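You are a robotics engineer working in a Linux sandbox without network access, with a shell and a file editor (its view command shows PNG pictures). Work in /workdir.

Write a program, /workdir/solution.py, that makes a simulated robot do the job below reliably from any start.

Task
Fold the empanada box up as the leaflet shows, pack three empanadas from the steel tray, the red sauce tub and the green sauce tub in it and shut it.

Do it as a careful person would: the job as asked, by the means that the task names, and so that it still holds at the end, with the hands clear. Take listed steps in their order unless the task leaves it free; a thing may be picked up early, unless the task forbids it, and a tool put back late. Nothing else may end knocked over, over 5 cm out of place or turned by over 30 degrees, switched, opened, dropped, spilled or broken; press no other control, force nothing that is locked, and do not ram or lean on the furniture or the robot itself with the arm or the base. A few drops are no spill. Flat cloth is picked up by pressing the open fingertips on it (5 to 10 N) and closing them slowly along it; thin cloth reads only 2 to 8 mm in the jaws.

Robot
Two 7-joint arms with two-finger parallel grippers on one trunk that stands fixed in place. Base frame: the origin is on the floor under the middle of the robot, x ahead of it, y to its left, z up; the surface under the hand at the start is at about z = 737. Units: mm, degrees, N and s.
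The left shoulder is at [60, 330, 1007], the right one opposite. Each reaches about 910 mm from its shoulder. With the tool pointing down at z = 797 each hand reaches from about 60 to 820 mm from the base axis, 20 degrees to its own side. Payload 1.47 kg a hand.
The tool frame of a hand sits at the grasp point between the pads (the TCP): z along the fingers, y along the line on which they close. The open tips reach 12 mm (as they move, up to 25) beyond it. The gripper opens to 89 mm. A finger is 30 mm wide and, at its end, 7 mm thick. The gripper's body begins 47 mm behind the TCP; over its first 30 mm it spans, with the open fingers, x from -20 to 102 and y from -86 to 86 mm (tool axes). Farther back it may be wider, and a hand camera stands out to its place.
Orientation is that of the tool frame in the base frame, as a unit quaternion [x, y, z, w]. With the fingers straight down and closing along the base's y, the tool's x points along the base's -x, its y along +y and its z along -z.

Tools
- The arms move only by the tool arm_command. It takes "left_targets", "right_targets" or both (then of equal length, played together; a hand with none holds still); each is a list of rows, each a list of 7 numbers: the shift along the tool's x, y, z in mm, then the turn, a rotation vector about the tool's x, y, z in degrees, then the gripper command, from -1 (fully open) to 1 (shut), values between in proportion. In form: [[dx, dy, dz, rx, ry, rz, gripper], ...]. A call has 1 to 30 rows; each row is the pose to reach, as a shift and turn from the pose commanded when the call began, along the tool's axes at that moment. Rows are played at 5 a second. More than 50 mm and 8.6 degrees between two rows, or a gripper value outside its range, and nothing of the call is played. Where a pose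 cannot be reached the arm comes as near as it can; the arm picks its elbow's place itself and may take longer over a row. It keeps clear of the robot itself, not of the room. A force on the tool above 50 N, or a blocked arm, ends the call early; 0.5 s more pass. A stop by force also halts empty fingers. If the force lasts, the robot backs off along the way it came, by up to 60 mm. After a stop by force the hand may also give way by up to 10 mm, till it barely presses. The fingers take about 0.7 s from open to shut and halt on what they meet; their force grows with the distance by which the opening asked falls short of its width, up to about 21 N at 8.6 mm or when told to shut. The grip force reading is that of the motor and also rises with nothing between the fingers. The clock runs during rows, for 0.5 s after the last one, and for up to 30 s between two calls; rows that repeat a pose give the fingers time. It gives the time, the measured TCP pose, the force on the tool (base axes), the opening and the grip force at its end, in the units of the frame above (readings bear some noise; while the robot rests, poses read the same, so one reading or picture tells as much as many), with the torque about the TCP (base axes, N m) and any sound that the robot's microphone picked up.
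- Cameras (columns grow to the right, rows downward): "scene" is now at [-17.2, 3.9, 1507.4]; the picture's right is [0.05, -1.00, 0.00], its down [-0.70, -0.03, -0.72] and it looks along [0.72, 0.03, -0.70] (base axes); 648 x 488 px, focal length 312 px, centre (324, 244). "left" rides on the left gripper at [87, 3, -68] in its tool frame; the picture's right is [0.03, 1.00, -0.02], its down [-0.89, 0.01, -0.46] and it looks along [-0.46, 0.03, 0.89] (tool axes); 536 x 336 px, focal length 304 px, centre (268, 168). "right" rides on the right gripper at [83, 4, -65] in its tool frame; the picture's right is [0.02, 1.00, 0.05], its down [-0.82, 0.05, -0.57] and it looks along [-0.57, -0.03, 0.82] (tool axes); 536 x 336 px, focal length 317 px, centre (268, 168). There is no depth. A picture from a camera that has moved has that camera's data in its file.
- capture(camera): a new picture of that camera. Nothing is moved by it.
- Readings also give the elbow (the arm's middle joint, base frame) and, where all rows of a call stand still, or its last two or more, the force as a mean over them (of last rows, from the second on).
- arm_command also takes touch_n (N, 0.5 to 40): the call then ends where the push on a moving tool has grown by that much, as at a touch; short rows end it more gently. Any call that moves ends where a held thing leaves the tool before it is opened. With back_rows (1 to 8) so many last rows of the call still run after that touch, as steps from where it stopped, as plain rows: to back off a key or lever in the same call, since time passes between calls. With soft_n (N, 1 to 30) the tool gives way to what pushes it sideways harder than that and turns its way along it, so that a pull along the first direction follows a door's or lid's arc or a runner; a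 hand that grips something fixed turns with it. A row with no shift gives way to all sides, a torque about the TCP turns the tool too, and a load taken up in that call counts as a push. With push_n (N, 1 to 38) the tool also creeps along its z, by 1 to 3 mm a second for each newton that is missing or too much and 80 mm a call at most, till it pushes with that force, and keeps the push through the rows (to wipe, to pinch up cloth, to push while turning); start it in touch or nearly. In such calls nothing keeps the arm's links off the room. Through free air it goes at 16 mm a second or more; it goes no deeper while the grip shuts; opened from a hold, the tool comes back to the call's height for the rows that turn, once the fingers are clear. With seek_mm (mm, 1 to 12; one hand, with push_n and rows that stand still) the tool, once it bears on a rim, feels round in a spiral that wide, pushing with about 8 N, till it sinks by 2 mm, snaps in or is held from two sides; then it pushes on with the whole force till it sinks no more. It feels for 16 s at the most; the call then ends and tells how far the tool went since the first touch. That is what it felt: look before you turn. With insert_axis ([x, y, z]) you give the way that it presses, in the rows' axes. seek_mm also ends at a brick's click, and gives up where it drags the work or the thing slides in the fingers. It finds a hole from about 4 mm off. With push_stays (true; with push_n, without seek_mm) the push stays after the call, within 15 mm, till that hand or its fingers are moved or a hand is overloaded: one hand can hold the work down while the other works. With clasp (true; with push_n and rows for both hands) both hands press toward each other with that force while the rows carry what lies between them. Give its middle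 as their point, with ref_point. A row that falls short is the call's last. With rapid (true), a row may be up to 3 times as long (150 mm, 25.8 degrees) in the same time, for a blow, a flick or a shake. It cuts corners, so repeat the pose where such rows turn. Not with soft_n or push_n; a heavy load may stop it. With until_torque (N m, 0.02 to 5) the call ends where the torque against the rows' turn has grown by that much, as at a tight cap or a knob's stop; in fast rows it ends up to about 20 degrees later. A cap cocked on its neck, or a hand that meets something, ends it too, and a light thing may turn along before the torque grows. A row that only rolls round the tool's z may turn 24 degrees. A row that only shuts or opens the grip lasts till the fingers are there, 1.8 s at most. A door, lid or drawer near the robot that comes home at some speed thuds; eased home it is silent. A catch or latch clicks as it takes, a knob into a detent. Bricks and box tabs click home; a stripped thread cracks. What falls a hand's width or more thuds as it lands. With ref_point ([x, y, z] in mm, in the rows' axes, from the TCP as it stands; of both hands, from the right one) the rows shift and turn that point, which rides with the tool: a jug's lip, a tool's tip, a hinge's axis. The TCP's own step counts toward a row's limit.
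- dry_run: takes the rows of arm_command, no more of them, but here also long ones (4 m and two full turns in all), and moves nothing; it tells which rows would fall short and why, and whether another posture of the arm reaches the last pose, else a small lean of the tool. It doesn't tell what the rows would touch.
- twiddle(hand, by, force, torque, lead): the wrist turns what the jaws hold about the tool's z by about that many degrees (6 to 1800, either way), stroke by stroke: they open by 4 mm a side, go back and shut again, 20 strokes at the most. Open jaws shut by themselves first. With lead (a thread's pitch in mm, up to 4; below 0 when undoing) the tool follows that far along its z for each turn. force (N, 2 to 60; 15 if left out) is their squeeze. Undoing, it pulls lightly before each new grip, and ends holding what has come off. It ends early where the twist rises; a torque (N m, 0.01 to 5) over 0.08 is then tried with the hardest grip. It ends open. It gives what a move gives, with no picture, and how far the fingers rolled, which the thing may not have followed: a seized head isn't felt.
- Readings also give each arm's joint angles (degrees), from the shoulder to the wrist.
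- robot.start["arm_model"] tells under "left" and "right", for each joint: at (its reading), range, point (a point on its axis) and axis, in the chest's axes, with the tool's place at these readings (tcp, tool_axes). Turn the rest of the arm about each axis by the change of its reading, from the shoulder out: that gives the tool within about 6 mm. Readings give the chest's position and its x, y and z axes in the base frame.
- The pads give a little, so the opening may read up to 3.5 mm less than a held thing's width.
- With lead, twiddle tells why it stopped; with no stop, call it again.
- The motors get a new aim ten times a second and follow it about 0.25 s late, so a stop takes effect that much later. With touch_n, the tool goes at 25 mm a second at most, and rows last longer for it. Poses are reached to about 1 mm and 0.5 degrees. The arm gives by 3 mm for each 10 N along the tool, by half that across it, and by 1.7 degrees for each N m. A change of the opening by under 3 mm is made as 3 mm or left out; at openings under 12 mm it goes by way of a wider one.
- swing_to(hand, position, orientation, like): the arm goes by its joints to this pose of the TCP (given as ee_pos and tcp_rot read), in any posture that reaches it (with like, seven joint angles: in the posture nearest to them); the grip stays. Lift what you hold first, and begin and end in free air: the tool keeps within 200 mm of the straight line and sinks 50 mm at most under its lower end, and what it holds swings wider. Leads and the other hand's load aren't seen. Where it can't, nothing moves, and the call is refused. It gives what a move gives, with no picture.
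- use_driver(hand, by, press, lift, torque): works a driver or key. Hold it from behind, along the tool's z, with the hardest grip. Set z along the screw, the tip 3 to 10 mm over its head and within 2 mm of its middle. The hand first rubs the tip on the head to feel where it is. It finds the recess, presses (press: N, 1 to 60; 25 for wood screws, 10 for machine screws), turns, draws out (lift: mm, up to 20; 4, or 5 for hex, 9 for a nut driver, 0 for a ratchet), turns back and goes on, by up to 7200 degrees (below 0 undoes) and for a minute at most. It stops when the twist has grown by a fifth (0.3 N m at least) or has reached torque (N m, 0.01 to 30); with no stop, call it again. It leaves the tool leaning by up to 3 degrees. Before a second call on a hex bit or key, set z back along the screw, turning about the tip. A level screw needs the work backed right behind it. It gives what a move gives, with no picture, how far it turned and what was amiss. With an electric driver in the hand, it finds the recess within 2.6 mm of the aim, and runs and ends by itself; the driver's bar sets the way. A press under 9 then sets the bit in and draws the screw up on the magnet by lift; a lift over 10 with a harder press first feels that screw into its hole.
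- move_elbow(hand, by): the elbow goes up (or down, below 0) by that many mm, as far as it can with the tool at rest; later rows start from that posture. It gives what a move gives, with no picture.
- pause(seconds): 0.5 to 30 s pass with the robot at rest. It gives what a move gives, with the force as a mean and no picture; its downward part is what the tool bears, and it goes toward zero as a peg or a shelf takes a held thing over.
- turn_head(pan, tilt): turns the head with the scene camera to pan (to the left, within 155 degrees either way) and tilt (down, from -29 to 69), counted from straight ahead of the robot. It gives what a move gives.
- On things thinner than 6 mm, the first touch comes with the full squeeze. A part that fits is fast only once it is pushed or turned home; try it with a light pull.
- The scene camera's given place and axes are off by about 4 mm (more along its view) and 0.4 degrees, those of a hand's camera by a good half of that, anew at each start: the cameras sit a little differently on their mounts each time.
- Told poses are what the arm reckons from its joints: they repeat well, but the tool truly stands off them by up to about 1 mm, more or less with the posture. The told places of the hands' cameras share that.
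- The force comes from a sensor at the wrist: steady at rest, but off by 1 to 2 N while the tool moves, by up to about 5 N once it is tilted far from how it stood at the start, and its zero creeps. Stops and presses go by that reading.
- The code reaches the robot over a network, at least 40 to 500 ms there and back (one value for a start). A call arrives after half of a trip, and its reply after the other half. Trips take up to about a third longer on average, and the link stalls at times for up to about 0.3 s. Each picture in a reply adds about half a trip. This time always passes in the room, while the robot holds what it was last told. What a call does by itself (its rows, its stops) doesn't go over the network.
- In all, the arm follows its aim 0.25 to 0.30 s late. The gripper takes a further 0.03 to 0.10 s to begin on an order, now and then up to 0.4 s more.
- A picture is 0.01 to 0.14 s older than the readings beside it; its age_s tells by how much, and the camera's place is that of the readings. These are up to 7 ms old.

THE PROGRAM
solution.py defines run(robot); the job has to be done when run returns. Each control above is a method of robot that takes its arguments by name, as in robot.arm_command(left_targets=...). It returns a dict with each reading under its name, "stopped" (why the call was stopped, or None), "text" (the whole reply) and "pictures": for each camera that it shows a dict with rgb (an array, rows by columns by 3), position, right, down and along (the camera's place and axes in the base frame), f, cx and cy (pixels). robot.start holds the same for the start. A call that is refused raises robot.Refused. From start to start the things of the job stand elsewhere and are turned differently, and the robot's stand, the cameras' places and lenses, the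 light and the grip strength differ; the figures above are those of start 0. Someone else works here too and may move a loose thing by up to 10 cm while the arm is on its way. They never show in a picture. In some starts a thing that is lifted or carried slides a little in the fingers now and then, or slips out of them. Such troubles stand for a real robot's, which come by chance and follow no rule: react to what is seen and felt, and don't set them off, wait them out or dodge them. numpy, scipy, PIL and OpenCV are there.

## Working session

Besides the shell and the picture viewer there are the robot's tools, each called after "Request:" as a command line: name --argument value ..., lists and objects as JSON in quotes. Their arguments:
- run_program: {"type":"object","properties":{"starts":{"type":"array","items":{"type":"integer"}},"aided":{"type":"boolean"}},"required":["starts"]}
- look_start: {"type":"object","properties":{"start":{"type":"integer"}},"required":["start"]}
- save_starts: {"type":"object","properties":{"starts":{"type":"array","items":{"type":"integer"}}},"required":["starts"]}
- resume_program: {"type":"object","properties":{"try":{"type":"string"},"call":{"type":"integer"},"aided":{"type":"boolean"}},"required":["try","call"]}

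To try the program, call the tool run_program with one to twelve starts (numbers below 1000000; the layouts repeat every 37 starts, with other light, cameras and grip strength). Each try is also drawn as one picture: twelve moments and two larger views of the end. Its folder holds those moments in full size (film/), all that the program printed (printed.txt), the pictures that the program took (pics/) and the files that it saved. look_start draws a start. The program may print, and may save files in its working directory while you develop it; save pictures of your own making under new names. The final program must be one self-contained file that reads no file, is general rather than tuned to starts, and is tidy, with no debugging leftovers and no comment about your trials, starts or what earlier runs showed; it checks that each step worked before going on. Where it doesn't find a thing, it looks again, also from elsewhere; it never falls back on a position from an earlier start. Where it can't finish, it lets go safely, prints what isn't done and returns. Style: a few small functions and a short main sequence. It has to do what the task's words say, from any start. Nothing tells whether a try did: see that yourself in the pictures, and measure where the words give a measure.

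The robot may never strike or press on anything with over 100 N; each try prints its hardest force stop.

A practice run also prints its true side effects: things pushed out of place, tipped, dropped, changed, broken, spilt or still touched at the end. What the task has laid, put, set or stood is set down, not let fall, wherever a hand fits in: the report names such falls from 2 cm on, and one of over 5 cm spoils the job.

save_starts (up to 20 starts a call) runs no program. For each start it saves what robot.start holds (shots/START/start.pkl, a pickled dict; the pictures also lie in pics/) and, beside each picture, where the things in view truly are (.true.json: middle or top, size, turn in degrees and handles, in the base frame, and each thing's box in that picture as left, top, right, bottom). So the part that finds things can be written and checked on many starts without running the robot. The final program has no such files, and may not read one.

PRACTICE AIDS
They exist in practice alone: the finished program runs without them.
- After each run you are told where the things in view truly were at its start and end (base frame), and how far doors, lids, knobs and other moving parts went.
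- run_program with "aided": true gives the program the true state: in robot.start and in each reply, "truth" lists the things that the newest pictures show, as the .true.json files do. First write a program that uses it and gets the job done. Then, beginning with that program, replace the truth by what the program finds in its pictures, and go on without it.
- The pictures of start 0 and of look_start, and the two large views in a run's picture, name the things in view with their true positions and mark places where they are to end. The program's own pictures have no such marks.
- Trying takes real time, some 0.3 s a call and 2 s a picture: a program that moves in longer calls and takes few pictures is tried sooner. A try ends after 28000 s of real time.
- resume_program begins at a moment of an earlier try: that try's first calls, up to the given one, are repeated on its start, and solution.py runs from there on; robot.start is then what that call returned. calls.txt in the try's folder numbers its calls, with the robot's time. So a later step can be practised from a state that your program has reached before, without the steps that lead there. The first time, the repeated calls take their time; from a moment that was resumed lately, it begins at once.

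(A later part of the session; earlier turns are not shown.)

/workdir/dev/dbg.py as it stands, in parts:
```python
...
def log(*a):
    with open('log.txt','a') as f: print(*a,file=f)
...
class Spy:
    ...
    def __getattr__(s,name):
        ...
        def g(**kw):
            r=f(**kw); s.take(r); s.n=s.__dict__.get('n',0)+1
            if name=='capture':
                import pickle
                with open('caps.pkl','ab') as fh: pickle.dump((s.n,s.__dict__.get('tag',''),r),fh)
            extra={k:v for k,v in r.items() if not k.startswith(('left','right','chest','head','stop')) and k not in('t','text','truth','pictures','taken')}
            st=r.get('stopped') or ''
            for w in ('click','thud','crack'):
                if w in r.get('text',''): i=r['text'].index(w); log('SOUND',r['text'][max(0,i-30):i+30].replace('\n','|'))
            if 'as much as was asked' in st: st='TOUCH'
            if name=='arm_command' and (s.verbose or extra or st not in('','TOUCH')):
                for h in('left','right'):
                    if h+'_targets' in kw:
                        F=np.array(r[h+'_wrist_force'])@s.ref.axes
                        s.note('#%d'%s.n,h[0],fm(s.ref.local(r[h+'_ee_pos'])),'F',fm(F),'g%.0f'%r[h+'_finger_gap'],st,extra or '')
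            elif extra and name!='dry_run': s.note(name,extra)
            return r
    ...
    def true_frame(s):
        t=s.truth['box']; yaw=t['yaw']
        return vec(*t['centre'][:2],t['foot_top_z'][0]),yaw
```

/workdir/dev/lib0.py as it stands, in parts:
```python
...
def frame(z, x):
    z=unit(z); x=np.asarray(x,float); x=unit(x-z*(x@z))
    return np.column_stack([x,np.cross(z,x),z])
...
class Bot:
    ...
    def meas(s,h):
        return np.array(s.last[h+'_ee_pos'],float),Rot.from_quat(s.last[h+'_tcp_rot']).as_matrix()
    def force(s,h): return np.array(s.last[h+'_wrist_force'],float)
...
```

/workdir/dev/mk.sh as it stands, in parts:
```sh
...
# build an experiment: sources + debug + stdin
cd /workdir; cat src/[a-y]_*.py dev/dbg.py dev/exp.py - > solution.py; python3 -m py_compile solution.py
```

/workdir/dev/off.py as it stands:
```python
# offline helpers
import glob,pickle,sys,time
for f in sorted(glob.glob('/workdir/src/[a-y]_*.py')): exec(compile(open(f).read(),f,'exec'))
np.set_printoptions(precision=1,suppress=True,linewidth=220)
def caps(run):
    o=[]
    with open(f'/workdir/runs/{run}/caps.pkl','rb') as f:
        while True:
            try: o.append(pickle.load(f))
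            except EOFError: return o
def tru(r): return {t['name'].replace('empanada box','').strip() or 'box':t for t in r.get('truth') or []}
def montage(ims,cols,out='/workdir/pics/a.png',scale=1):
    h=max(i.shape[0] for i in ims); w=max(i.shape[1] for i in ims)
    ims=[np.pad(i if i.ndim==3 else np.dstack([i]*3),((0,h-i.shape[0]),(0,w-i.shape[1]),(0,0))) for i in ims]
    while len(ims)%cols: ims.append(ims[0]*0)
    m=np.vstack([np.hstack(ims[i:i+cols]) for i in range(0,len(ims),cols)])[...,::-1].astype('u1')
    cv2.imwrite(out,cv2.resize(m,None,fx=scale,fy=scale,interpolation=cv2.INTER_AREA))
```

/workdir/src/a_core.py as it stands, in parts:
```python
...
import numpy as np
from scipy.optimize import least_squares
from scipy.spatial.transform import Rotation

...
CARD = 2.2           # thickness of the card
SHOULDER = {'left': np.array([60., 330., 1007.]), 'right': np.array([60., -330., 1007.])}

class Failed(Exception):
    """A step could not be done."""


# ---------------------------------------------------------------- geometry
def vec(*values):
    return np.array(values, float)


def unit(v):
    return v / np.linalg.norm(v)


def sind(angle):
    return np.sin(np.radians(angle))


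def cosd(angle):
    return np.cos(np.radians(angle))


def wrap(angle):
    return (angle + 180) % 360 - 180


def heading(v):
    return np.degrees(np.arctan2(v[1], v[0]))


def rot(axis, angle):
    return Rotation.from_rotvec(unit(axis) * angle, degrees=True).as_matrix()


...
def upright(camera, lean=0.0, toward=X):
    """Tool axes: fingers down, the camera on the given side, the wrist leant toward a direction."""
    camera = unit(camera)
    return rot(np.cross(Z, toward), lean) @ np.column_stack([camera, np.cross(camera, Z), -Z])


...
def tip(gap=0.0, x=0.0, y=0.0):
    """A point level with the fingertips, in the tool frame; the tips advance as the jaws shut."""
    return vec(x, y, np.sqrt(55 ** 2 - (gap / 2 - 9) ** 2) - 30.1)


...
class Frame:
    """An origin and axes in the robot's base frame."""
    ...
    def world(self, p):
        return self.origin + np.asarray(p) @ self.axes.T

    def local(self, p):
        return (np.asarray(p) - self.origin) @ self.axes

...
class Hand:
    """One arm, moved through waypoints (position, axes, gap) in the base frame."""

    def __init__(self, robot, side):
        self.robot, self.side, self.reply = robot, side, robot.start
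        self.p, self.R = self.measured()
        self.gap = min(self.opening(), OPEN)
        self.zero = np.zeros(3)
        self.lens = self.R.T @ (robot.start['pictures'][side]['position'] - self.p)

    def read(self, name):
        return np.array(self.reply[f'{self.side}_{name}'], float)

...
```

View /workdir/pics/a.png

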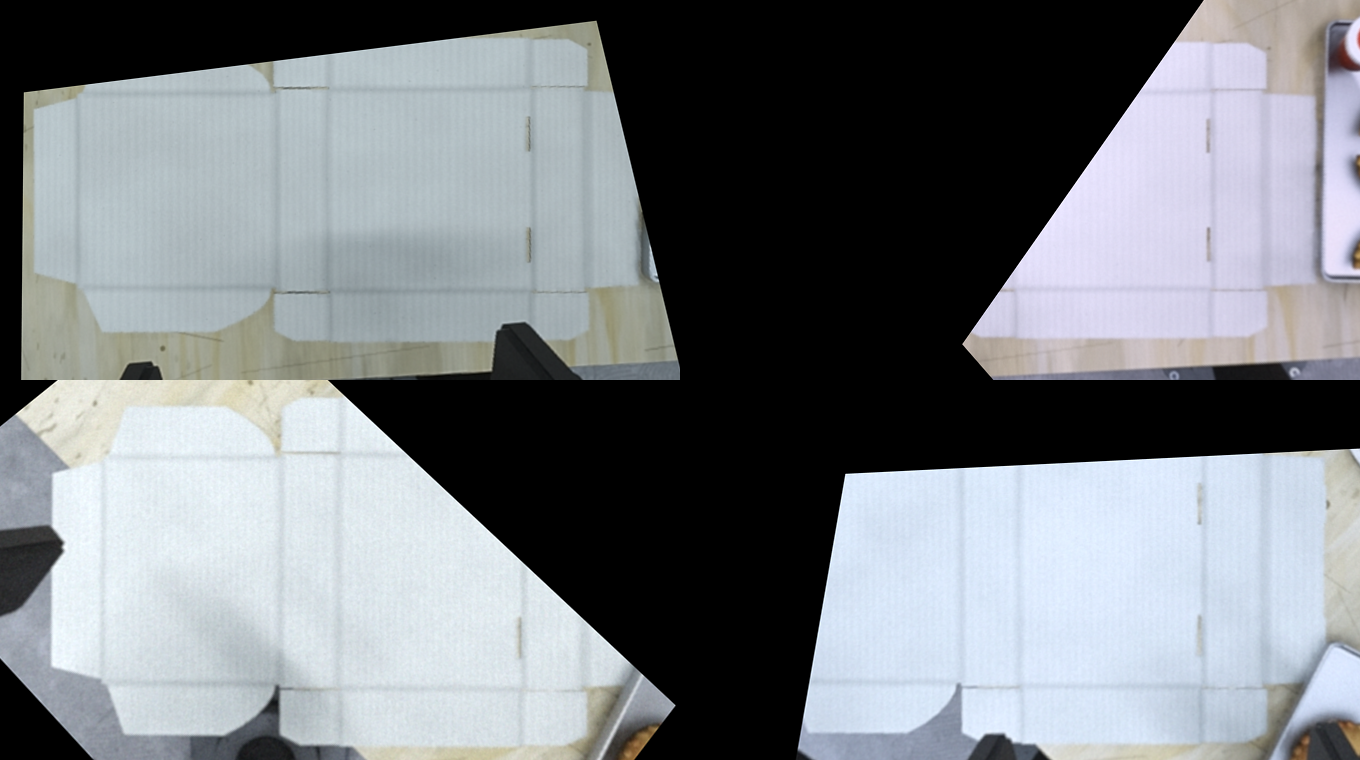

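```bash
cd /workdir && cat > src/b_sight.py <<'E'
# ---------------------------------------------------------------- pictures

class View:
    """A picture, its camera, and balls that cover the arms as they stood when it was taken."""

    def __init__(self, reply, name, error):
        picture = reply['pictures'][name]
        self.name, self.error, self.rgb = name, error, picture['rgb'].astype(np.float32)
        self.lab = cv2.GaussianBlur(cv2.cvtColor(self.rgb / 255, cv2.COLOR_RGB2Lab), (0, 0), 0.7)
        self.told = np.array(picture['position']), np.column_stack([picture[k] for k in ('right', 'down', 'along')])
        self.f, self.centre = picture['f'], vec(picture['cx'], picture['cy'])
        self.arms = np.vstack([arm_balls(reply, side, side != name) for side in SHOULDER])

    def camera(self):
        """Place and axes, corrected for the way the camera sits on its mount."""
        place, axes = self.told
        return place + axes @ self.error[:3], axes @ Rotation.from_rotvec(self.error[3:], degrees=True).as_matrix()

    def project(self, points):
        place, axes = self.camera()
        seen = (points - place) @ axes
        return self.centre + self.f * seen[..., :2] / np.maximum(seen[..., 2:], 1)

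    def locate(self, pixels, z):
        """The points at height z that these pixels show."""
        place, axes = self.camera()
        rays = np.insert((pixels - self.centre) / self.f, 2, 1, axis=-1) @ axes.T
        return place + rays * (z - place[2]) / rays[..., 2:]

    def shows(self, points):
        """Which points are in the picture and not behind an arm."""
        place = self.camera()[0]
        rays, balls = points - place, self.arms[:, :3] - place
        share = np.clip(rays @ balls.T / (rays ** 2).sum(1)[:, None], 0, 1)
        clear = np.linalg.norm(share[..., None] * rays[:, None] - balls, axis=2) > self.arms[:, 3]
        return clear.all(1) & (abs(self.project(points) - self.centre) < self.centre - 4).all(1)

    def warmth(self):
        """How far each pixel leans from blue to yellow, whatever the light on it."""
        red, green, blue = cv2.split(cv2.GaussianBlur(self.rgb, (0, 0), 0.8) + 12)
        return np.log((red + green) / 2 / blue)


def arm_balls(reply, side, whole):
    """Rows of centre and radius that cover the fingers of an arm, or all of it."""
    p, R = np.array(reply[side + '_ee_pos']), Rotation.from_quat(reply[side + '_tcp_rot']).as_matrix()
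    gap, elbow = reply[side + '_finger_gap'], reply[side + '_elbow']
    links = [(np.r_[p + R @ (tip(gap, x, y * (gap / 2 + 4)) - 5 * Z), 11],
              np.r_[p + R @ (tip(gap, x, y * (gap / 2 + 12)) - 55 * Z), 22]) for x in (-9, 9) for y in (-1, 1)]
    if whole:
        body, wrist = p - 90 * R[:, 2], p - 300 * R[:, 2]
        links += [(np.r_[body - 50 * R[:, 1], 48], np.r_[body + 50 * R[:, 1], 48]),
                  (np.r_[body, 30], np.r_[p + R @ vec(90, 0, -70), 35]), (np.r_[body, 55], np.r_[wrist, 70]),
                  (np.r_[wrist, 95], np.r_[elbow, 95]), (np.r_[elbow, 90], np.r_[SHOULDER[side], 90])]
    return np.vstack([np.linspace(*link, 7) for link in links])


def pick(image, pixels):
    """The picture's values at a grid of places."""
    return cv2.remap(image, (pixels - 0.5).astype(np.float32), None, cv2.INTER_LINEAR, borderMode=cv2.BORDER_REPLICATE)


# ---------------------------------------------------------------- the box as the cameras see it

class Box(Frame):
    """The box's frame, its width W, depth D and height H, and the angles of its creases."""

    def __init__(self, origin, yaw, scale=1.0):
        super().__init__(origin, yaw)
        self.W, self.D, self.H = scale * vec(212, 190, 54)
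        self.angle = {name: 0.0 for name, *_ in self.cut()}

    def cut(self):
        """Each panel: its name, its parent, its crease on the parent (middle, turn), corners and free edges."""
        w, d, H = self.W / 2, self.D / 2, self.H
        lid, low = self.D - 8, H - 6

        def plain(half, length, taper=0):
            return [(-half, 0), (half, 0), (half - taper, length), (taper - half, length)]

        def ear(way, length):
            return [(way * x, y) for x, y in ((1, 0), (H, 0), (H, length - 20), (H - 11, length), (1, length))]

        panels = [('front', 'base', (0, -d), 180, plain(w, H + 1.5), ()),
                  ('top', 'front', (0, H + 1.5), 0, plain(w - 3, 5), ()),
                  ('inner', 'top', (0, 5), 0, plain(w - 3, H - 1, 4), (1, 2, 3)),
                  ('back', 'base', (0, d), 0, plain(w, H + 1.5), ()),
                  ('lid', 'back', (0, H + 1.5), 0, plain(w - 4, lid), ()),
                  ('flap', 'lid', (0, lid), 0, plain(w - 7, low, 10), (1, 2, 3))]
        wing = ((4, 0), (lid - 3, 0), (lid - 24, low), (1.12 * low, low), (0.6 * low, 0.75 * low), (0.2 * low, 0.38 * low))
        for s, name in SIDES.items():
            panels += [(f'{name} side', 'base', (s * w, 0), -90 * s, plain(d, H), (2,)),
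                       (f'{name} front ear', f'{name} side', (s * d, 0), -90 * s, ear(-s, 0.276 * self.W), (1, 2, 3)),
                       (f'{name} back ear', f'{name} side', (-s * d, 0), 90 * s, ear(s, H - 1), (1, 2, 3)),
                       (f'{name} wing', 'lid', (s * (w - 4), 0), -90 * s, [(-s * x, y) for x, y in wing], (1, 2, 3, 4))]
        return panels

    def panels(self):
        """Each panel's axes, origin, corners and free edges, in the base frame."""
        base = vec((-1, -1, 0), (1, -1, 0), (1, 1, 0), (-1, 1, 0)) * vec(self.W, self.D, 0) / 2
        placed = {'base': (self.axes, self.world(CARD / 2 * Z), self.world(base + CARD / 2 * Z), ())}
        for name, parent, at, turn, corners, free in self.cut():
            axes, origin = placed[parent][:2]
            axes, origin = axes @ rot(Z, turn) @ rot(X, self.angle[name]), origin + axes[:, :2] @ at
            placed[name] = axes, origin, origin + np.array(corners) @ axes[:, :2].T, free
        return placed

    def nudge(self, name, by):
        if name in self.angle:
            self.angle[name] += by
        elif name in ('x', 'y', 'z'):
            self.origin['xyz'.index(name)] += by
        else:
            setattr(self, name, getattr(self, name) + by)


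class Edges:
    """Marks along those creases and cut edges of the box that a picture shows."""

    def __init__(self, box, view):
        self.view, panels, eye = view, box.panels(), view.camera()[0]
        marks, first = [], 0
        for name, (axes, origin, corners, free) in panels.items():
            lift = axes[:, 2] * np.sign((eye - origin) @ axes[:, 2]) * CARD / 2
            flat = abs(box.angle.get(name, 0)) < 35
            hidden = name == 'base' or flat and name in ('top', 'inner')
            for k in free if hidden else (0, *free):
                j = (k + 1) % len(corners)
                count = max(1, int(np.linalg.norm(corners[j] - corners[k]) / 10))
                marks += [(name, first + k, first + j, (n + 0.5) / count, lift, k == 0 and flat) for n in range(count)]
            first += len(corners)
        self.name, self.start, self.end, self.share, self.lift, self.groove = map(np.array, zip(*marks))
        points = self.points(panels)
        self.seen = view.shows(points)
        for axes, origin, corners, _ in panels.values():
            rays = points - eye
            share = (origin - eye) @ axes[:, 2] / (rays @ axes[:, 2] + 1e-9)
            turns = np.cross(np.roll(corners, -1, 0) - corners, (eye + share[:, None] * rays)[:, None] - corners)
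            inside = abs(np.sign(turns @ axes[:, 2]).sum(1)) == len(corners)
            self.seen &= ~(inside & (share > 0) & ((1 - share) * np.linalg.norm(rays, axis=1) > 3))

    def points(self, panels, ahead=0.0):
        corners = np.vstack([panel[2] for panel in panels.values()])
        return corners[self.start] + (self.share + ahead)[:, None] * (corners[self.end] - corners[self.start]) + self.lift

    def search(self, panels, reach):
        """Looks for an edge up to reach mm from each mark: its pixel, the pixels per mm across it, and its worth."""
        view, points = self.view, self.points(panels)
        at = view.project(points)
        along = view.project(self.points(panels, 0.01)) - at
        along /= np.linalg.norm(along, axis=1, keepdims=True) + 1e-9
        scale = view.f / np.linalg.norm(points - view.camera()[0], axis=1, keepdims=True)
        across, spread = along[:, ::-1] * (1, -1), np.linspace(-1, 1, 41)
        grid = at[:, None] + ((reach * scale + 1) * spread)[..., None] * across[:, None]

        def profile(aside):
            return np.mean([pick(view.lab, grid + (aside * across + k * scale * along)[:, None])
                            for k in (-4, -2, 0, 2, 4)], 0)

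        step = np.linalg.norm((profile(1) - profile(-1)) * (1, 2, 2), axis=2)
        groove = (profile(1 + 3 * scale) + profile(-1 - 3 * scale) - 2 * profile(0))[..., 0]
        strength = np.where(self.groove[:, None], 2 * groove, step)
        peak = (strength >= np.roll(strength, 1, 1)) & (strength >= np.roll(strength, -1, 1)) & (abs(spread) < 1)
        clear = np.maximum(strength - 2, 0) * peak
        best = np.argmax(clear / (clear + 6) * np.exp(-spread ** 2), 1)
        rows = np.arange(len(at))
        return grid[rows, best], across / (0.5 + scale), np.minimum(clear[rows, best] / 4, 1) * self.seen


def fit(box, views, leeway, reaches=(12, 8, 5, 3, 2, 2), mounts=()):
    """Moves the model onto the edges in the pictures; returns the share of marks that found one.

    leeway names the box's values that may change, with their doubt; mounts lists camera errors to solve for too.
    """
    doubt = np.r_[list(leeway.values()), [3, 3, 3, 0.3, 0.3, 0.3] * len(mounts)]
    total = np.zeros(len(doubt))

    def change(by):
        for name, amount in zip(leeway, by * doubt):
            box.nudge(name, amount)
        for error, amount in zip(mounts, (by * doubt)[len(leeway):].reshape(-1, 6)):
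            error += amount

    for reach in reaches:
        edges = [Edges(box, view) for view in views]
        found, across, worth = map(np.concatenate, zip(*[e.search(box.panels(), reach) for e in edges]))

        def misfit(by):
            change(by)
            panels = box.panels()
            at = np.vstack([e.view.project(e.points(panels)) for e in edges])
            change(-by)
            return ((at - found) * across).sum(1)

        step = np.zeros(len(doubt))
        miss = misfit(step)
        slopes = np.column_stack([(misfit(by) - miss) / 0.01 for by in 0.01 * np.eye(len(doubt))])
        for tolerance in np.linspace(1, 0.25, 6) * reach:
            weighted = slopes.T * 0.3 * worth / (1 + ((miss + slopes @ step) / tolerance) ** 2)
            step = -np.linalg.solve(weighted @ slopes + np.eye(len(doubt)), weighted @ miss + total)
        change(step)
        total += step
    return (worth * (abs(miss) < 1.5)).sum() / max(1, sum(e.seen.sum() for e in edges))


E
python3 - <<'E'
s=open('src/a_core.py').read()
s=s.replace("\n\n\nclass Failed","\nSIDES = {-1: 'near', 1: 'far'}\n\n\nclass Failed")
s=s.replace("from scipy.optimize import least_squares\n","")
s=s.replace("    return Rotation.from_rotvec(unit(axis) * angle, degrees=True).as_matrix()","    return cv2.Rodrigues(unit(axis) * np.radians(angle))[0]")
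open('src/a_core.py','w').write(s)
E
cat >> dev/off.py <<'E'
def views_of(C,err):
    return [View(r,list(r['pictures'])[0],err[list(r['pictures'])[0]]) for n,t,r in C]
def errs(): return {k:np.zeros(6) for k in('scene','left','right')}
def draw(box,v,z=2,crop=True):
    im=cv2.resize(v.rgb,None,fx=z,fy=z,interpolation=cv2.INTER_CUBIC).clip(0,255).astype('u1'); e=Edges(box,v); P=box.panels()
    at=v.project(e.points(P)); f,a,w=e.search(P,2); m=abs(((at-f)*a).sum(1))
    for p,s,ww,mm in zip(at,e.seen,w,m):
        if s: cv2.circle(im,tuple(int(x) for x in (p*z-.5)*16),int(16*1.3),(0,160,0) if ww>.4 and mm<1.5 else (255,0,0),-1,cv2.LINE_AA,4)
    if crop and v.name=='scene':
        c=(at.mean(0)*z).astype(int); x0=max(0,c[0]-int(134*z)); y0=max(0,c[1]-int(84*z)); im=im[y0:y0+int(168*z),x0:x0+int(268*z)]
    return im
E
python3 - <<'E'
exec(open('dev/off.py').read())
import collections
res=collections.defaultdict(dict); ims=[]
for s in (1,2,4,5,6,8,10,11):
    C=caps(f'043_start{s}'); b=tru(C[0][2])['box']; err=errs(); V=views_of(C[:7] if s!=8 else C[:4],err)
    box=Box(vec(*b['centre'][:2],b['foot_top_z'][0]),b['yaw']); t=time.time()
    q=fit(box,V[:1],dict(x=10,y=10,yaw=3,W=15,D=15,H=4),(20,15,10,6,4))
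    q2=fit(box,V,dict(x=10,y=10,z=8,yaw=3,W=15,D=15,H=4),mounts=list(err.values()))
    print(s,'q %.2f %.2f'%(q,q2),box.origin-vec(*b['centre'][:2],b['foot_top_z'][0]),'%.1f'%(box.yaw-b['yaw']),vec(box.W,box.D)-b['size'][:2],'H %.1f'%box.H,*err.values(),'%.1fs'%(time.time()-t))
    P=box.panels(); corners=np.vstack([p[2] for p in P.values()]); first=dict(zip(P,np.cumsum([0]+[len(p[2]) for p in P.values()])))
    acc=collections.defaultdict(list)
    for v in V[1:]:
        e=Edges(box,v); f,a,w=e.search(P,6); pts=e.points(P); d=v.locate(f,pts[0,2])-pts
        for i in np.nonzero(w>.4)[0]:
            n=unit(np.cross(corners[e.end[i]]-corners[e.start[i]],Z)); n*=np.sign(n@(pts[i]-P[e.name[i]][2].mean(0)))
            acc[(e.name[i].replace('near ','').replace('far ',''),int(e.start[i]-first[e.name[i]]))].append(d[i]@n)
    for k in acc: res[k][s]=np.median(acc[k])
    if s in(4,10): ims+=[draw(box,V[1],1.5)]
for k in sorted(res): print(*k,vec(*res[k].values()))
montage(ims,2)
E
```

```text
Traceback (most recent call last):
  File "<stdin>", line 5, in <module>
  File "<string>", line 19, in views_of
  File "/workdir/src/b_sight.py", line 12, in __init__
    self.arms = np.vstack([arm_balls(reply, side, side != name) for side in SHOULDER])
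                           ~~~~~~~~~^^^^^^^^^^^^^^^^^^^^^^^^^^^
  File "/workdir/src/b_sight.py", line 46, in arm_balls
    p, R = np.array(reply[side + '_ee_pos']), Rotation.from_quat(reply[side + '_tcp_rot']).as_matrix()
                    ~~~~~^^^^^^^^^^^^^^^^^^
KeyError: 'left_ee_pos'
```

View /workdir/pics/a.png

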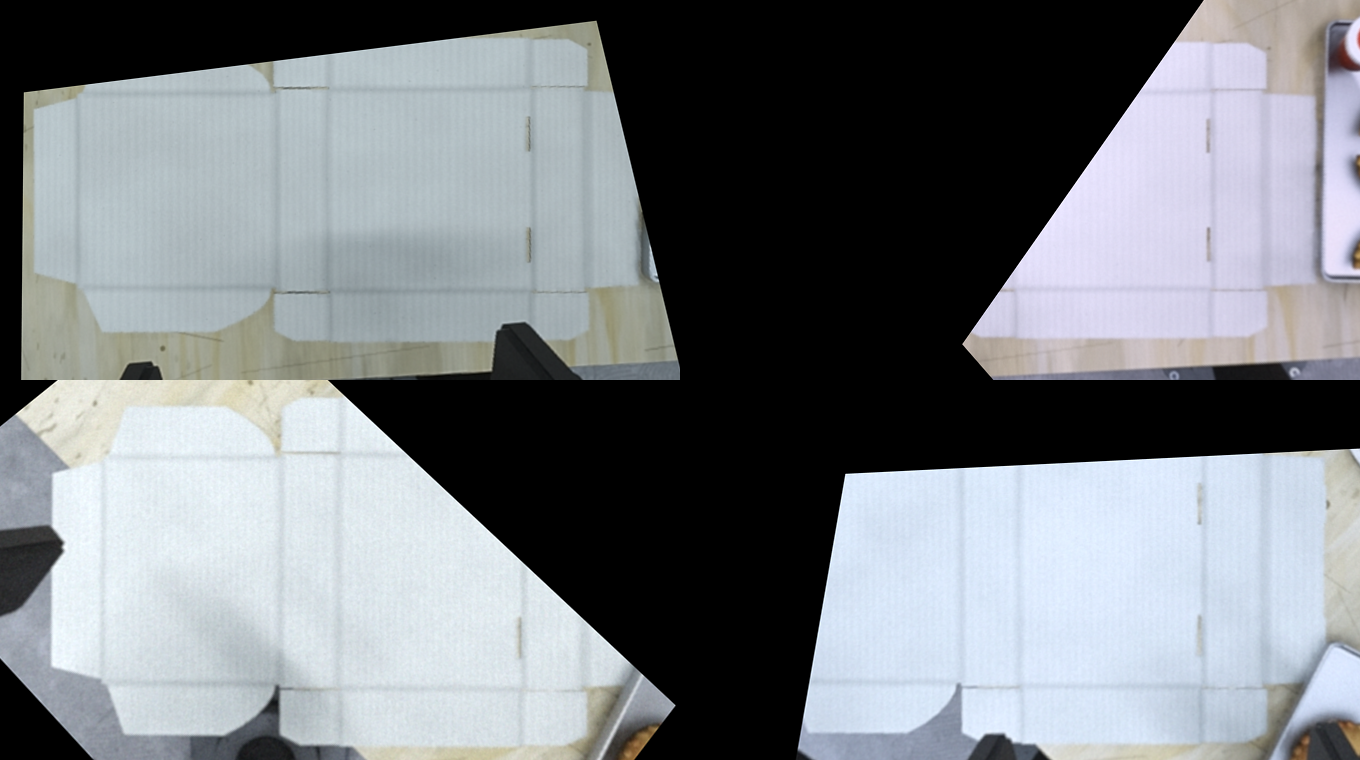

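```bash
cd /workdir && python3 - <<'E'
s=open('src/b_sight.py').read()
s=s.replace("""    def __init__(self, reply, name, error):
        picture = reply['pictures'][name]
""","""    def __init__(self, picture, name, error, readings):
""").replace("arm_balls(reply, side, side != name)","arm_balls(readings[side], side, side != name)")
open('src/b_sight.py','w').write(s)
s=open('dev/dbg.py').read()
s=s.replace("pickle.dump((s.n,s.__dict__.get('tag',''),r),fh)\n","pickle.dump((s.n,s.__dict__.get('tag',''),{**s.__dict__.get('last',s.start),**r}),fh)\n            if 'left_ee_pos' in r: s.last=r\n")
open('dev/dbg.py','w').write(s)
s=open('dev/off.py').read()
i=s.index('def views_of'); j=s.index('def errs')
s=s[:i]+'''def view_of(r,err):
    k=list(r['pictures'])[0]; p=r['pictures'][k]
    if 'left_ee_pos' not in r:
        r=dict(r)
        for h in SHOULDER:
            q,R=SHOULDER[h]*vec(1,1.8,1)+vec(260,0,110),upright(X)
            if h==k: side=unit(np.cross(Z,p['right'])*-1); side=unit(np.cross(Z,p['right'])); R=upright(side,20,-side); q=p['position']-R@vec(85,2,-67)
            r.update({h+'_ee_pos':q,h+'_tcp_rot':Rotation.from_matrix(R).as_quat(),h+'_finger_gap':89,h+'_elbow':SHOULDER[h]*vec(-1,1.31,1.25)})
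    return View(p,k,err[k],dict(left=r,right=r))
def views_of(C,err): return [view_of(r,err) for n,t,r in C]
'''+s[j:]
open('dev/off.py','w').write(s)
E
cat > dev/t_shape.py <<'E'
exec(open('dev/off.py').read())
import collections
res=collections.defaultdict(dict); ims=[]
for s in (1,2,4,5,6,8,10,11):
    C=caps(f'043_start{s}'); b=tru(C[0][2])['box']; err=errs(); V=views_of(C[:7] if s!=8 else C[:4],err)
    box=Box(vec(*b['centre'][:2],b['foot_top_z'][0]),b['yaw']); t=time.time()
    q=fit(box,V[:1],dict(x=10,y=10,yaw=3,W=15,D=15,H=4),(20,15,10,6,4))
    q2=fit(box,V,dict(x=10,y=10,z=8,yaw=3,W=15,D=15,H=4),mounts=list(err.values()))
    print(s,'q %.2f %.2f'%(q,q2),box.origin-vec(*b['centre'][:2],b['foot_top_z'][0]),'%.1f'%(box.yaw-b['yaw']),vec(box.W,box.D)-b['size'][:2],'H %.1f'%box.H,*err.values(),'%.1fs'%(time.time()-t))
    P=box.panels(); corners=np.vstack([p[2] for p in P.values()]); first=dict(zip(P,np.cumsum([0]+[len(p[2]) for p in P.values()])))
    acc=collections.defaultdict(list)
    for v in V[1:]:
        e=Edges(box,v); f,a,w=e.search(P,6); pts=e.points(P); d=v.locate(f,pts[0,2])-pts
        for i in np.nonzero(w>.4)[0]:
            n=unit(np.cross(corners[e.end[i]]-corners[e.start[i]],Z)); n*=np.sign(n@(pts[i]-P[e.name[i]][2].mean(0)))
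            acc[(e.name[i].replace('near ','').replace('far ',''),int(e.start[i]-first[e.name[i]]))].append(d[i]@n)
    for k in acc: res[k][s]=np.median(acc[k])
    if s in(4,10): ims+=[draw(box,V[1],1.5)]
for k in sorted(res): print(*k,vec(*res[k].values()))
montage(ims,2)
E
rm -f pics/a.png; python3 dev/t_shape.py | tr -s ' '
```

```text
1 q 0.99 0.91 [-0.3 -0.1 0.8] -0.3 [ 0.1 -0.7] H 55.9 [ 2.2 0.2 -1.4 0. 0.4 -0. ] [-1.2 2.5 0.2 -0.3 0.1 -0.1] [ 1.1 -1.1 1. 0. -0. 0.1] 0.5s
2 q 1.00 0.94 [ 0.2 -0.5 2.9] 0.2 [-0.1 -0.6] H 57.8 [ 0.3 -0.1 -1.5 -0. -0. -0.1] [-0.2 1.1 -1.1 0.2 0. 0.1] [ 0.3 0.8 3. -0.1 -0.1 -0.1] 0.5s
4 q 0.97 0.92 [-0.9 -0.9 -1.2] 0.3 [0.6 0.6] H 50.1 [ 1.5 -0.2 0.9 0.1 0.2 -0. ] [ 0.6 0.8 4.3 0.1 0.1 -0.2] [ 0.5 0. -5. -0.1 -0.1 -0.2] 0.5s
5 q 0.76 0.87 [-0.9 -0.4 -1.9] -0.4 [ 0.1 -0.5] H 48.4 [ 0.2 1.1 -0.4 -0.2 -0. -0.2] [-0.6 0.7 -0.4 0.1 0.2 -0.1] [-1.1 -0.3 -0.3 -0. -0. 0. ] 0.5s
6 q 0.99 0.92 [-0. -0.1 0.1] 0.3 [ 0.1 -0.3] H 54.4 [-0.1 0.2 -1.7 -0.1 -0.1 0.1] [-0.5 -0. 1.7 0.2 0.1 0. ] [ 0.3 -0.6 -0.6 0.1 0. 0. ] 0.5s
8 q 1.00 0.95 [-0.2 0.5 -0.3] -0.2 [0.8 0.6] H 58.2 [ 0.5 -1.5 1.5 0.1 0.2 0.4] [ 2.2 0.4 -0.3 -0.2 -0. -0.1] [0. 0. 0. 0. 0. 0.] 0.3s
10 q 0.99 0.94 [ 0.5 -0.3 1.5] -0.2 [ 0.3 -1.1] H 57.3 [-0.8 -0.9 -0.1 0.1 -0.1 0.3] [-0.7 -0. 0.1 0.3 -0.1 -0.1] [-0.3 -2.5 -0. -0.3 -0.2 -0. ] 0.5s
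11 q 0.99 0.94 [-0.6 -0.5 5.1] -0.3 [ 0.3 -0.5] H 51.4 [-0.7 -1. 0.6 0.1 -0.2 0.1] [ 1.7 0.4 0.4 0.2 0.1 -0.1] [ 0.7 -1.9 0.2 0.1 0.2 0.1] 0.5s
back 0 [-0.5 -0.3 -0.4 -0.3 -0. -0.4 -0.3 -0.2]
back ear 0 [1.4 2.3 2.3 1.4 2.6 2. 1.3 2.6]
back ear 1 [-1. -1.2 -1.1 -1. -1.2 -0.9 -0.3 -1.1]
back ear 2 [ 0.9 -0. 1.2 1.2 1.5 0. 0.7 1.6]
back ear 3 [3.4 1. 4.8 4.6 4.7 1.1 1.7 4.7]
flap 0 [-0.5 -0.3 -0.3 -0.2 -0.3 -0.3 -0.4 -0.3]
flap 1 [-1.7 -1.4 -1.2 -1.6 -1.7]
flap 2 [-0.1 0. -0.2 -0. 0. -0.3 0.1 0. ]
flap 3 [-1.4 -1.4 -1.5 -1. -1.9 -1.7 -1.5]
front 0 [ 0. 0.3 0. 0. -0. 0. 0.3 -0.1]
front ear 0 [2.1 2.8 2.1 2.2 2.6 2.7 2.1 2.3]
front ear 1 [-0.7 -0.7 -0.8 -1. -0.9 -1. -1.3 -0.7]
front ear 2 [-0.5 -0. -0.3 -1.5 -0.9 -1. -1.3 -1.1]
front ear 3 [-0.3 -0.3 -0.3 -1.1 -0.9 -0.6 -0.8 -1. ]
inner 1 [1.1 1.1 0.9 0.7 1. 1. 0.9 0.9]
inner 2 [-0.4 -0. -0.3 -0.5 -0. 1.1 -0.3 -0.4]
inner 3 [1.4 1.6 1.6 1.4 1.5 0.6 1.1 1.6]
lid 0 [1. 1. 1.4 1.4 1. 1. 1.4 1.1]
side 0 [ 0.3 0.3 0.3 0.3 0.1 -0. 0. 0. ]
side 2 [0.3 0.3 0.3 0.6 0.3 0.3 0.3 0.4]
wing 0 [ 0. 0. -0. 0. -0. 0. -0. -0.]
wing 1 [ 0.5 0.6 -0. 1.3 0.7 -0.1 1. 1.4]
wing 2 [-0. 0. 0. -0. 0. -0.3 -0. 0. ]
wing 3 [-1.7 -0.2 -4.3 -2.8 -0.4 -0.7 0.8 -1.6]
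wing 4 [-1.7 -1.3 -1.7 -2.1 -1.2 -1.1 -0.6 -1.4]
```

View /workdir/pics/a.png

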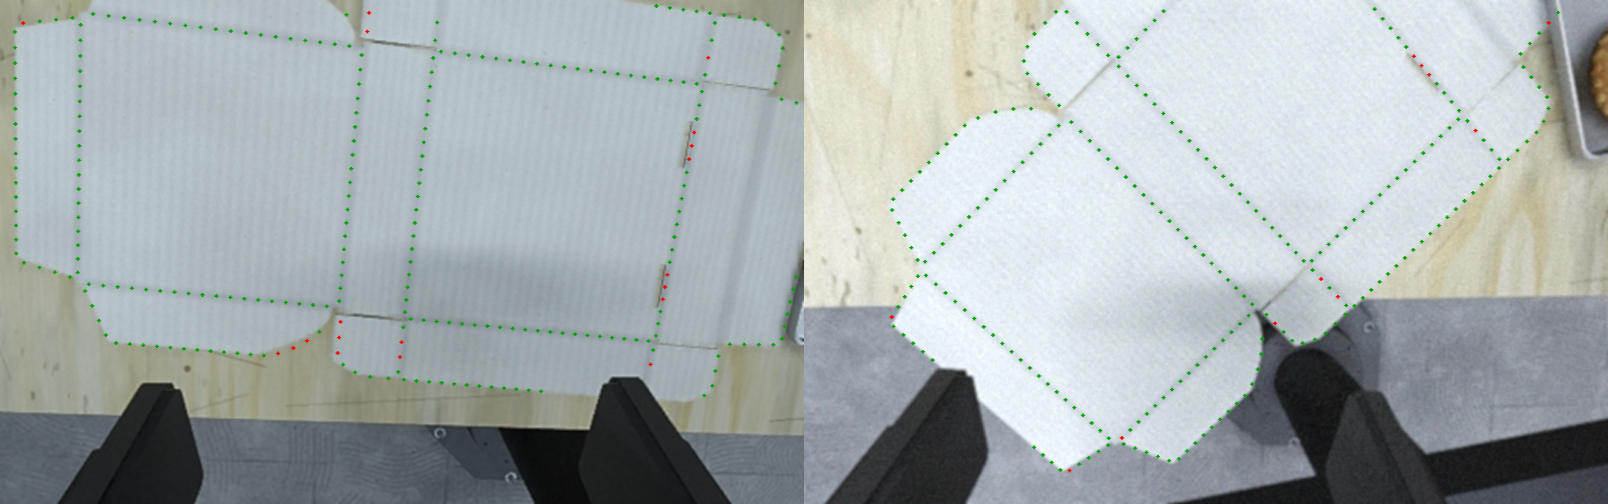

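```bash
cd /workdir && python3 - <<'E'
s=open('src/b_sight.py').read()
s=s.replace("lid, low = self.D - 8, H - 6","lid, low = self.D - 7, H - 6")
s=s.replace("((1, 0), (H, 0), (H, length - 20), (H - 11, length), (1, length))","((1, 0), (H - 1, 0), (H - 1, length - 20), (H - 12, length), (1, length))")
s=s.replace("plain(w - 3, 5)","plain(w - 2, 5)").replace("plain(w - 3, H - 1, 4)","plain(w - 2, H - 1.4, 4)")
s=s.replace("(0, d), 0, plain(w, H + 1.5)","(0, d), 0, plain(w, H)").replace("('lid', 'back', (0, H + 1.5)","('lid', 'back', (0, H)").replace("plain(w - 7, low, 10)","plain(w - 8.5, low, 10)")
s=s.replace("wing = ((4, 0), (lid - 3, 0), (lid - 24, low), (1.12 * low, low), (0.6 * low, 0.75 * low), (0.2 * low, 0.38 * low))","wing = ((4, 0), (lid - 3, 0), (lid - 22, low), (0.32 * lid, low), (0.17 * lid, 0.75 * low),\n                (0.06 * lid, 0.38 * low))")
s=s.replace("(s * d, 0), -90 * s, ear(-s, 0.276 * self.W)","(s * e, 0), -90 * s, ear(-s, 0.57 * w)").replace("(-s * d, 0), 90 * s, ear(s, H - 1)","(-s * e, 0), 90 * s, ear(s, min(H + 6, 60))").replace("plain(d, H), (2,)","plain(e, H), (2,)")
s=s.replace("w, d, H = self.W / 2, self.D / 2, self.H","w, d, e, H = self.W / 2, self.D / 2, self.D / 2 - CARD, self.H")
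open('src/b_sight.py','w').write(s)
E
python3 dev/t_shape.py | tr -s ' ' | tail -23 | awk '{m=0; for(i=1;i<=NF;i++){x=$i; gsub(/[\[\]]/,"",x); if($i ~ /\./ && (x+0>0.9||x+0<-0.9)) m=1}; if(m) print}'
python3 - <<'E'
exec(open('dev/off.py').read())
ims=[]
for s in (1,2,4,6,10,11):
    C=caps(f'043_start{s}'); V=views_of(C[8:],errs()); ims+=[V[0].rgb]
montage(ims,3,scale=.9)
E
```

```text
front ear 3 [-0.3 0.3 -0.3 -1.1 -0.8 -0.3 -0.8 -0.9]
wing 3 [-0. -0.3 -0.3 -1.6 -0.7 -0.4 -0.3 -1.3]
wing 4 [-0.9 -1.6 -0. -1.2 -1.8 -1. -1.3 -1.4]
```

View /workdir/pics/a.png

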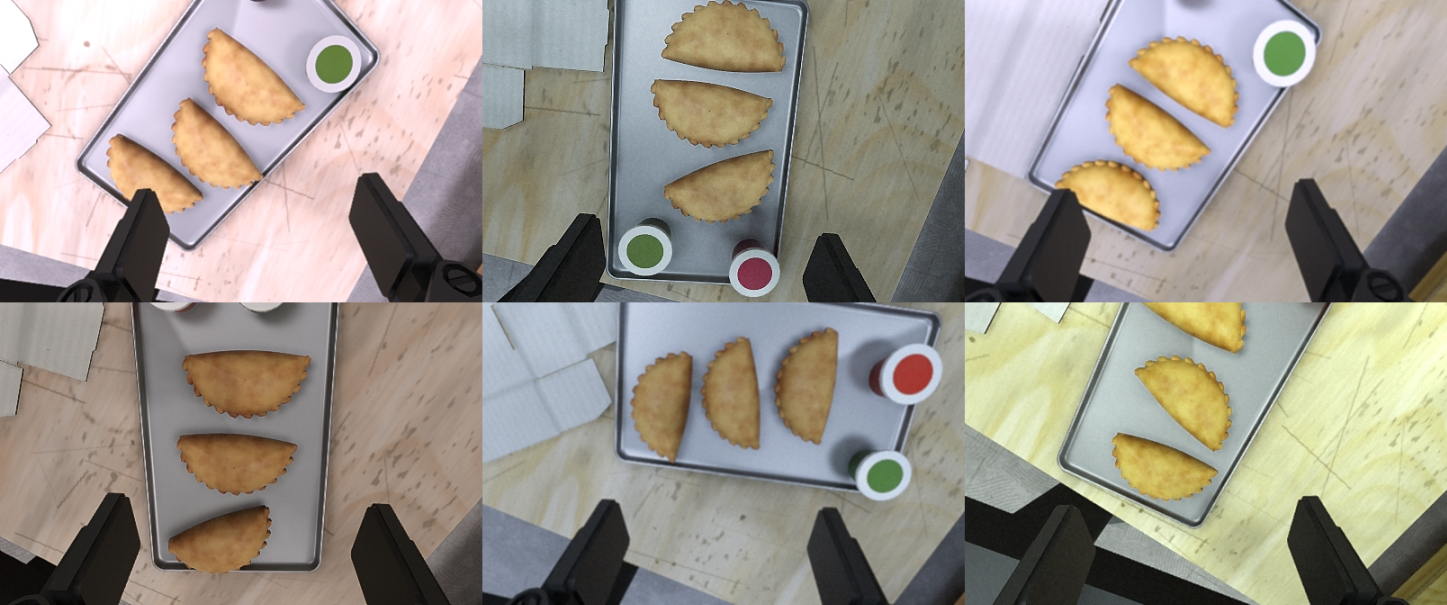

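```bash
cd /workdir && python3 - <<'E'
s=open('src/b_sight.py').read()
i=s.index('    def warmth(self)'); j=s.index('\n\ndef arm_balls')
s=s[:i].rstrip()+'\n'+s[j:]
open('src/b_sight.py','w').write(s)
E
cat > src/c_find.py <<'E'
# ---------------------------------------------------------------- finding things by their colour

class Map:
    """A picture redrawn from straight above: columns along the base's x, rows along its y."""

    def __init__(self, view, middle, reach, step, white=1.0):
        self.corner, self.step = middle - vec(reach, reach, 0), step
        cells = np.stack(np.meshgrid(*[np.arange(2 * reach // step)] * 2), -1)
        self.points = self.world(cells)
        pixels = view.project(self.points)
        self.valid = (abs(pixels - view.centre) < view.centre - 1).all(-1)
        red, green, blue = cv2.split((pick(cv2.GaussianBlur(view.rgb, (0, 0), 0.7), pixels) + 8) / white)
        self.light = green * self.valid
        self.yellow, self.red = np.log((red + green) / 2 / blue) * self.valid, np.log(red / green) * self.valid

    def world(self, cells):
        return self.corner + np.insert(np.asarray(cells, float), 2, 0, axis=-1) * self.step

    def cover(self, polygons):
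        mask = np.zeros(self.light.shape, np.uint8)
        for corners in polygons:
            cv2.fillPoly(mask, [np.round((corners - self.corner)[:, :2] / self.step).astype(np.int32)], 1)
        return mask

    def match(self, evidence, polygons):
        """The frame in which these polygons, and not their surroundings, cover most of the evidence."""
        size = int(np.linalg.norm(np.vstack(polygons), axis=1).max() / self.step) + 6
        tries = []
        for yaw in range(-90, 90, 3):
            inside = np.zeros((2 * size + 1,) * 2, np.float32)
            for corners in polygons:
                cv2.fillPoly(inside, [np.round(corners @ rot(Z, yaw)[:2].T / self.step + size).astype(np.int32)], 1)
            around = grow(inside, 20 // self.step) - inside
            score = cv2.filter2D(evidence, -1, inside / inside.sum() - around / around.sum())
            _, best, _, cell = cv2.minMaxLoc(score)
            tries.append((best, yaw, cell))
        best, yaw, cell = max(tries)
        return Frame(self.world(cell), yaw) if best > 0.35 else None


def grow(mask, radius):
    return cv2.dilate(mask, cv2.getStructuringElement(cv2.MORPH_ELLIPSE, (2 * radius + 1,) * 2))


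def outline(box):
    return [panel[2] for panel in box.panels().values()]


def find_blank(view):
    """The flat blank, grey on the yellow wood, or None."""
    plan = Map(view, vec(500, 250, TABLE), 650, 5)
    usual = np.median(plan.light[100:-100, 100:-100])
    bright = plan.light > 0.7 * usual
    grey, wood = np.percentile(plan.yellow[70:-70, 70:-70][bright[70:-70, 70:-70]], (15, 80))
    evidence = np.clip(2 * (wood - plan.yellow) / (wood - grey) - 0.5, 0, 1) * bright
    frame = plan.match(evidence, outline(Box((0, 0, 0), 0)))
    if frame:
        boxes = [Box(frame.origin, frame.yaw, scale) for scale in (0.94, 1, 1.06)]
        scores = [fit(box, [view], dict(PLACE, **SIZE), (30, 25, 20, 15, 10, 6, 4)) for box in boxes]
        return boxes[np.argmax(scores)] if max(scores) > 0.6 else None


def card_colour(view, box):
    """What white looks like to a camera."""
    plan = Map(view, box.origin, 100, 4)
    points = plan.points.reshape(-1, 3)
    return np.median(pick(view.rgb, view.project(points[view.shows(points)])[None])[0], 0) + 8


def find_table_edge(view, box):
    """A frame on the near edge of the table top, with x pointing onto the table."""
    x, y = np.meshgrid(np.arange(150, 520), np.arange(-250, 500, 6))
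    tries = []
    for yaw in np.arange(-25, 25, 0.2):
        points = np.stack([x - y * sind(yaw), y * cosd(yaw), np.full(x.shape, box.origin[2])], -1)
        light = pick(view.lab[..., 0], view.project(points))
        rise = np.sqrt(np.maximum(light[:, 6:] - light[:, :-6] - 2, 0))
        score = (rise * light[:, 6:] ** 2).mean(0) * (x[0, 3:-3] > PLATFORM + 15)
        tries.append((score.max(), x[0, 3 + score.argmax()], yaw))
    _, x, yaw = max(tries)
    return Frame((x, 0, box.origin[2]), yaw)


def find_tray(view, box, table, white):
    """The tray's frame, with x along it: the patch on the table that is neither wood nor box."""
    plan = Map(view, table.world(vec(230, -100, 8)), 480, 3, white)
    depth = table.local(plan.points)[..., 0]
    clear = (depth > 0) & (depth < 520) & (plan.cover(outline(box)) == 0)
    wood = np.percentile(plan.yellow[clear & plan.valid], 70)
    other = np.clip(3 * abs(plan.yellow / wood - 1) - 1, 0, 1) * clear
    return plan.match(other, [TRAY_CORNERS * 0.92])


class Item(Frame):
    """An empanada, with y toward its crimped rim, or a tub; the origin is under its middle."""

    def __init__(self, kind, origin, yaw, length, width):
        super().__init__(origin, yaw)
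        self.kind, self.length, self.width = kind, length, width

    def rim(self):
        turn = np.arange(0, 360, 10)
        x, y = cosd(turn), sind(turn)
        if self.kind == 'empanada':
            y = np.where(y > 0, 1.8, 0.2) * y - 0.8
        return self.world(np.column_stack([x * self.length / 2, y * self.width / 2, 0 * x]))


def blobs(plan, mask, core):
    """Outlines of the mask's patches, parted where they touch; core is their least half width."""
    seeds = cv2.distanceTransform(mask.astype(np.uint8), cv2.DIST_L2, 5) * plan.step > core
    labels = cv2.distanceTransformWithLabels((~seeds).astype(np.uint8), cv2.DIST_L2, 5)[1]
    for label in np.unique(labels[seeds]):
        patch = (mask & (labels == label)).astype(np.uint8)
        yield max(cv2.findContours(patch, cv2.RETR_EXTERNAL, cv2.CHAIN_APPROX_NONE)[0], key=len)[:, 0]


def find_empanadas(view, floor, white):
    plan = Map(view, floor + 8 * Z, 330, 1, white)
    for cells in blobs(plan, (plan.yellow > 0.55) & (plan.red > 0.05) & (plan.red < 0.75), 15):
        m = cv2.moments(cells)
        frame = Frame(plan.world((m['m10'] / m['m00'], m['m01'] / m['m00'])) - 8 * Z,
                      heading((m['mu20'] - m['mu02'], 2 * m['mu11'])) / 2)
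        rim = frame.local(plan.world(cells) - 8 * Z)
        (length, width, _), middle = np.ptp(rim, axis=0), (rim.min(0) + rim.max(0)) / 2
        flipped = rim[abs(rim[:, 0] - middle[0]) > 0.43 * length, 1].mean() > 0
        if 75 < length < 130 and 40 < width < 75:
            yield Item('empanada', frame.world(middle), frame.yaw + 180 * flipped, length, width)


def find_tubs(view, floor, white):
    """Tubs show from above as a disc of colour in a white ring."""
    plan = Map(view, floor + TUB_HEIGHT * Z, 330, 1, white)
    for kind, mask in (('red tub', plan.red > 0.5), ('green tub', (plan.red < -0.12) & (plan.yellow > 0.2))):
        for cells in blobs(plan, mask, 10):
            cell, radius = cv2.minEnclosingCircle(cells)
            ring = (cell + 1.22 * (cells - cell))[None]
            pale = (abs(pick(plan.red, ring)) < 0.2) & (pick(plan.light, ring) > 0.4)
            if radius < 22 and cv2.contourArea(cells) > 2.3 * radius ** 2 and pale.mean() > 0.7:
                size = (2 * radius + 1) / 0.68
                yield Item(kind, plan.world(cell) - TUB_HEIGHT * Z, 0, size, size)


E
python3 - <<'E'
s=open('src/a_core.py').read()
s=s.replace("SIDES = {-1: 'near', 1: 'far'}\n","""SIDES = {-1: 'near', 1: 'far'}
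TABLE = 737.0        # rough height of the table, until it has been touched
PLATFORM = 160.0     # how far the robot's own platform reaches ahead
TUB_HEIGHT = 30.0
TRAY_CORNERS = np.array([(-1, -1, 0), (1, -1, 0), (1, 1, 0), (-1, 1, 0)]) * (152., 94., 0.)
PLACE = dict(x=15, y=15, yaw=4)
SIZE = dict(W=15, D=15, H=4)
""")
open('src/a_core.py','w').write(s)
E
cat > dev/t_find.py <<'E'
exec(open('dev/off.py').read())
ims=[]
for s in (1,2,4,5,6,8,10,11):
    C=caps(f'043_start{s}'); T=tru(C[0][2]); b=T['box']; err=errs(); V=views_of(C,err); o=vec(*b['centre'][:2],b['foot_top_z'][0]); t=time.time()
    box=find_blank(V[0]); e0=box.origin-o; t1=time.time()-t
    box.origin=V[0].locate(V[0].project(box.origin),o[2]); 
    fit(box,V[:1],dict(PLACE,**SIZE)); q=fit(box,V[:7 if s!=8 else 4],dict(PLACE,**SIZE),mounts=list(err.values()))
    white={v.name:card_colour(v,box) for v in V[:5]}
    t=time.time(); table=find_table_edge(V[0],box); t2=time.time()-t; tray=find_tray(V[0],box,table,white['scene'])
    for c in C: T.update(tru(c[2]))
    tr=T.get('steel tray')
    print(s,'first',e0,'then',box.origin-o,vec(box.W,box.D)-b['size'][:2],'q%.2f'%q,'table',table.origin[0],round(table.yaw,1),'tray',tr and (tray.origin-tr['centre'])[:2],tr and (tray.yaw-tr['yaw']+45)%90-45,'t %.1f %.1f'%(t1,t2))
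    im=V[0].rgb.copy().astype('u1')
    cv2.polylines(im,[V[0].project(table.world(vec((0,-400,0),(0,700,0)))).astype('i4'),V[0].project(tray.world(TRAY_CORNERS)).astype('i4')],True,(255,0,0)); ims.append(im[130:400,110:560])
    out=[]
    for c,v in zip(C[8:],V[8:]):
        at=v.camera()[0]*vec(1,1,0)+(o[2]+4)*Z
        its=[*find_empanadas(v,at,white['right']),*find_tubs(v,at,white['right'])]; it=min(its,key=lambda i:np.linalg.norm(i.origin-at))
        tt=min([x for x in c[2]['truth'] if x['name'] in('empanada','sauce tub')],key=lambda x:np.linalg.norm(x['centre']-at))
        out.append('%s%d %s w%.1f'%(it.kind[0],len(its),it.local(tt['centre'])[:2],it.width-tt['size'][1])+(' l%.1f a%.0f'%(it.length-tt['size'][0],wrap(it.yaw-tt['yaw'])) if it.kind[0]=='e' else ''))
    print('   ',' | '.join(out))
montage(ims,4,scale=.9)
E
rm -f pics/a.png; python3 dev/t_find.py | tr -s ' '
```

```text
1 first [-0.3 8.5 -2. ] then [-0.1 -0.1 0. ] [ 0.4 -0. ] q0.94 table 276.0 -9.8 tray [-1.4 -5.7] -2.0 t 0.5 0.3Traceback (most recent call last):
  File "/workdir/dev/t_find.py", line 18, in <module>
    its=[*find_empanadas(v,at,white['right']),*find_tubs(v,at,white['right'])]; it=min(its,key=lambda i:np.linalg.norm(i.origin-at))
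                                                                                   ~~~^^^^^^^^^^^^^^^^^^^^^^^^^^^^^^^^^^^^^^^^^^^^^^
ValueError: min() iterable argument is empty
```

View /workdir/pics/a.png

```text
The path /workdir/pics/a.png does not exist. Please provide a valid path.
```

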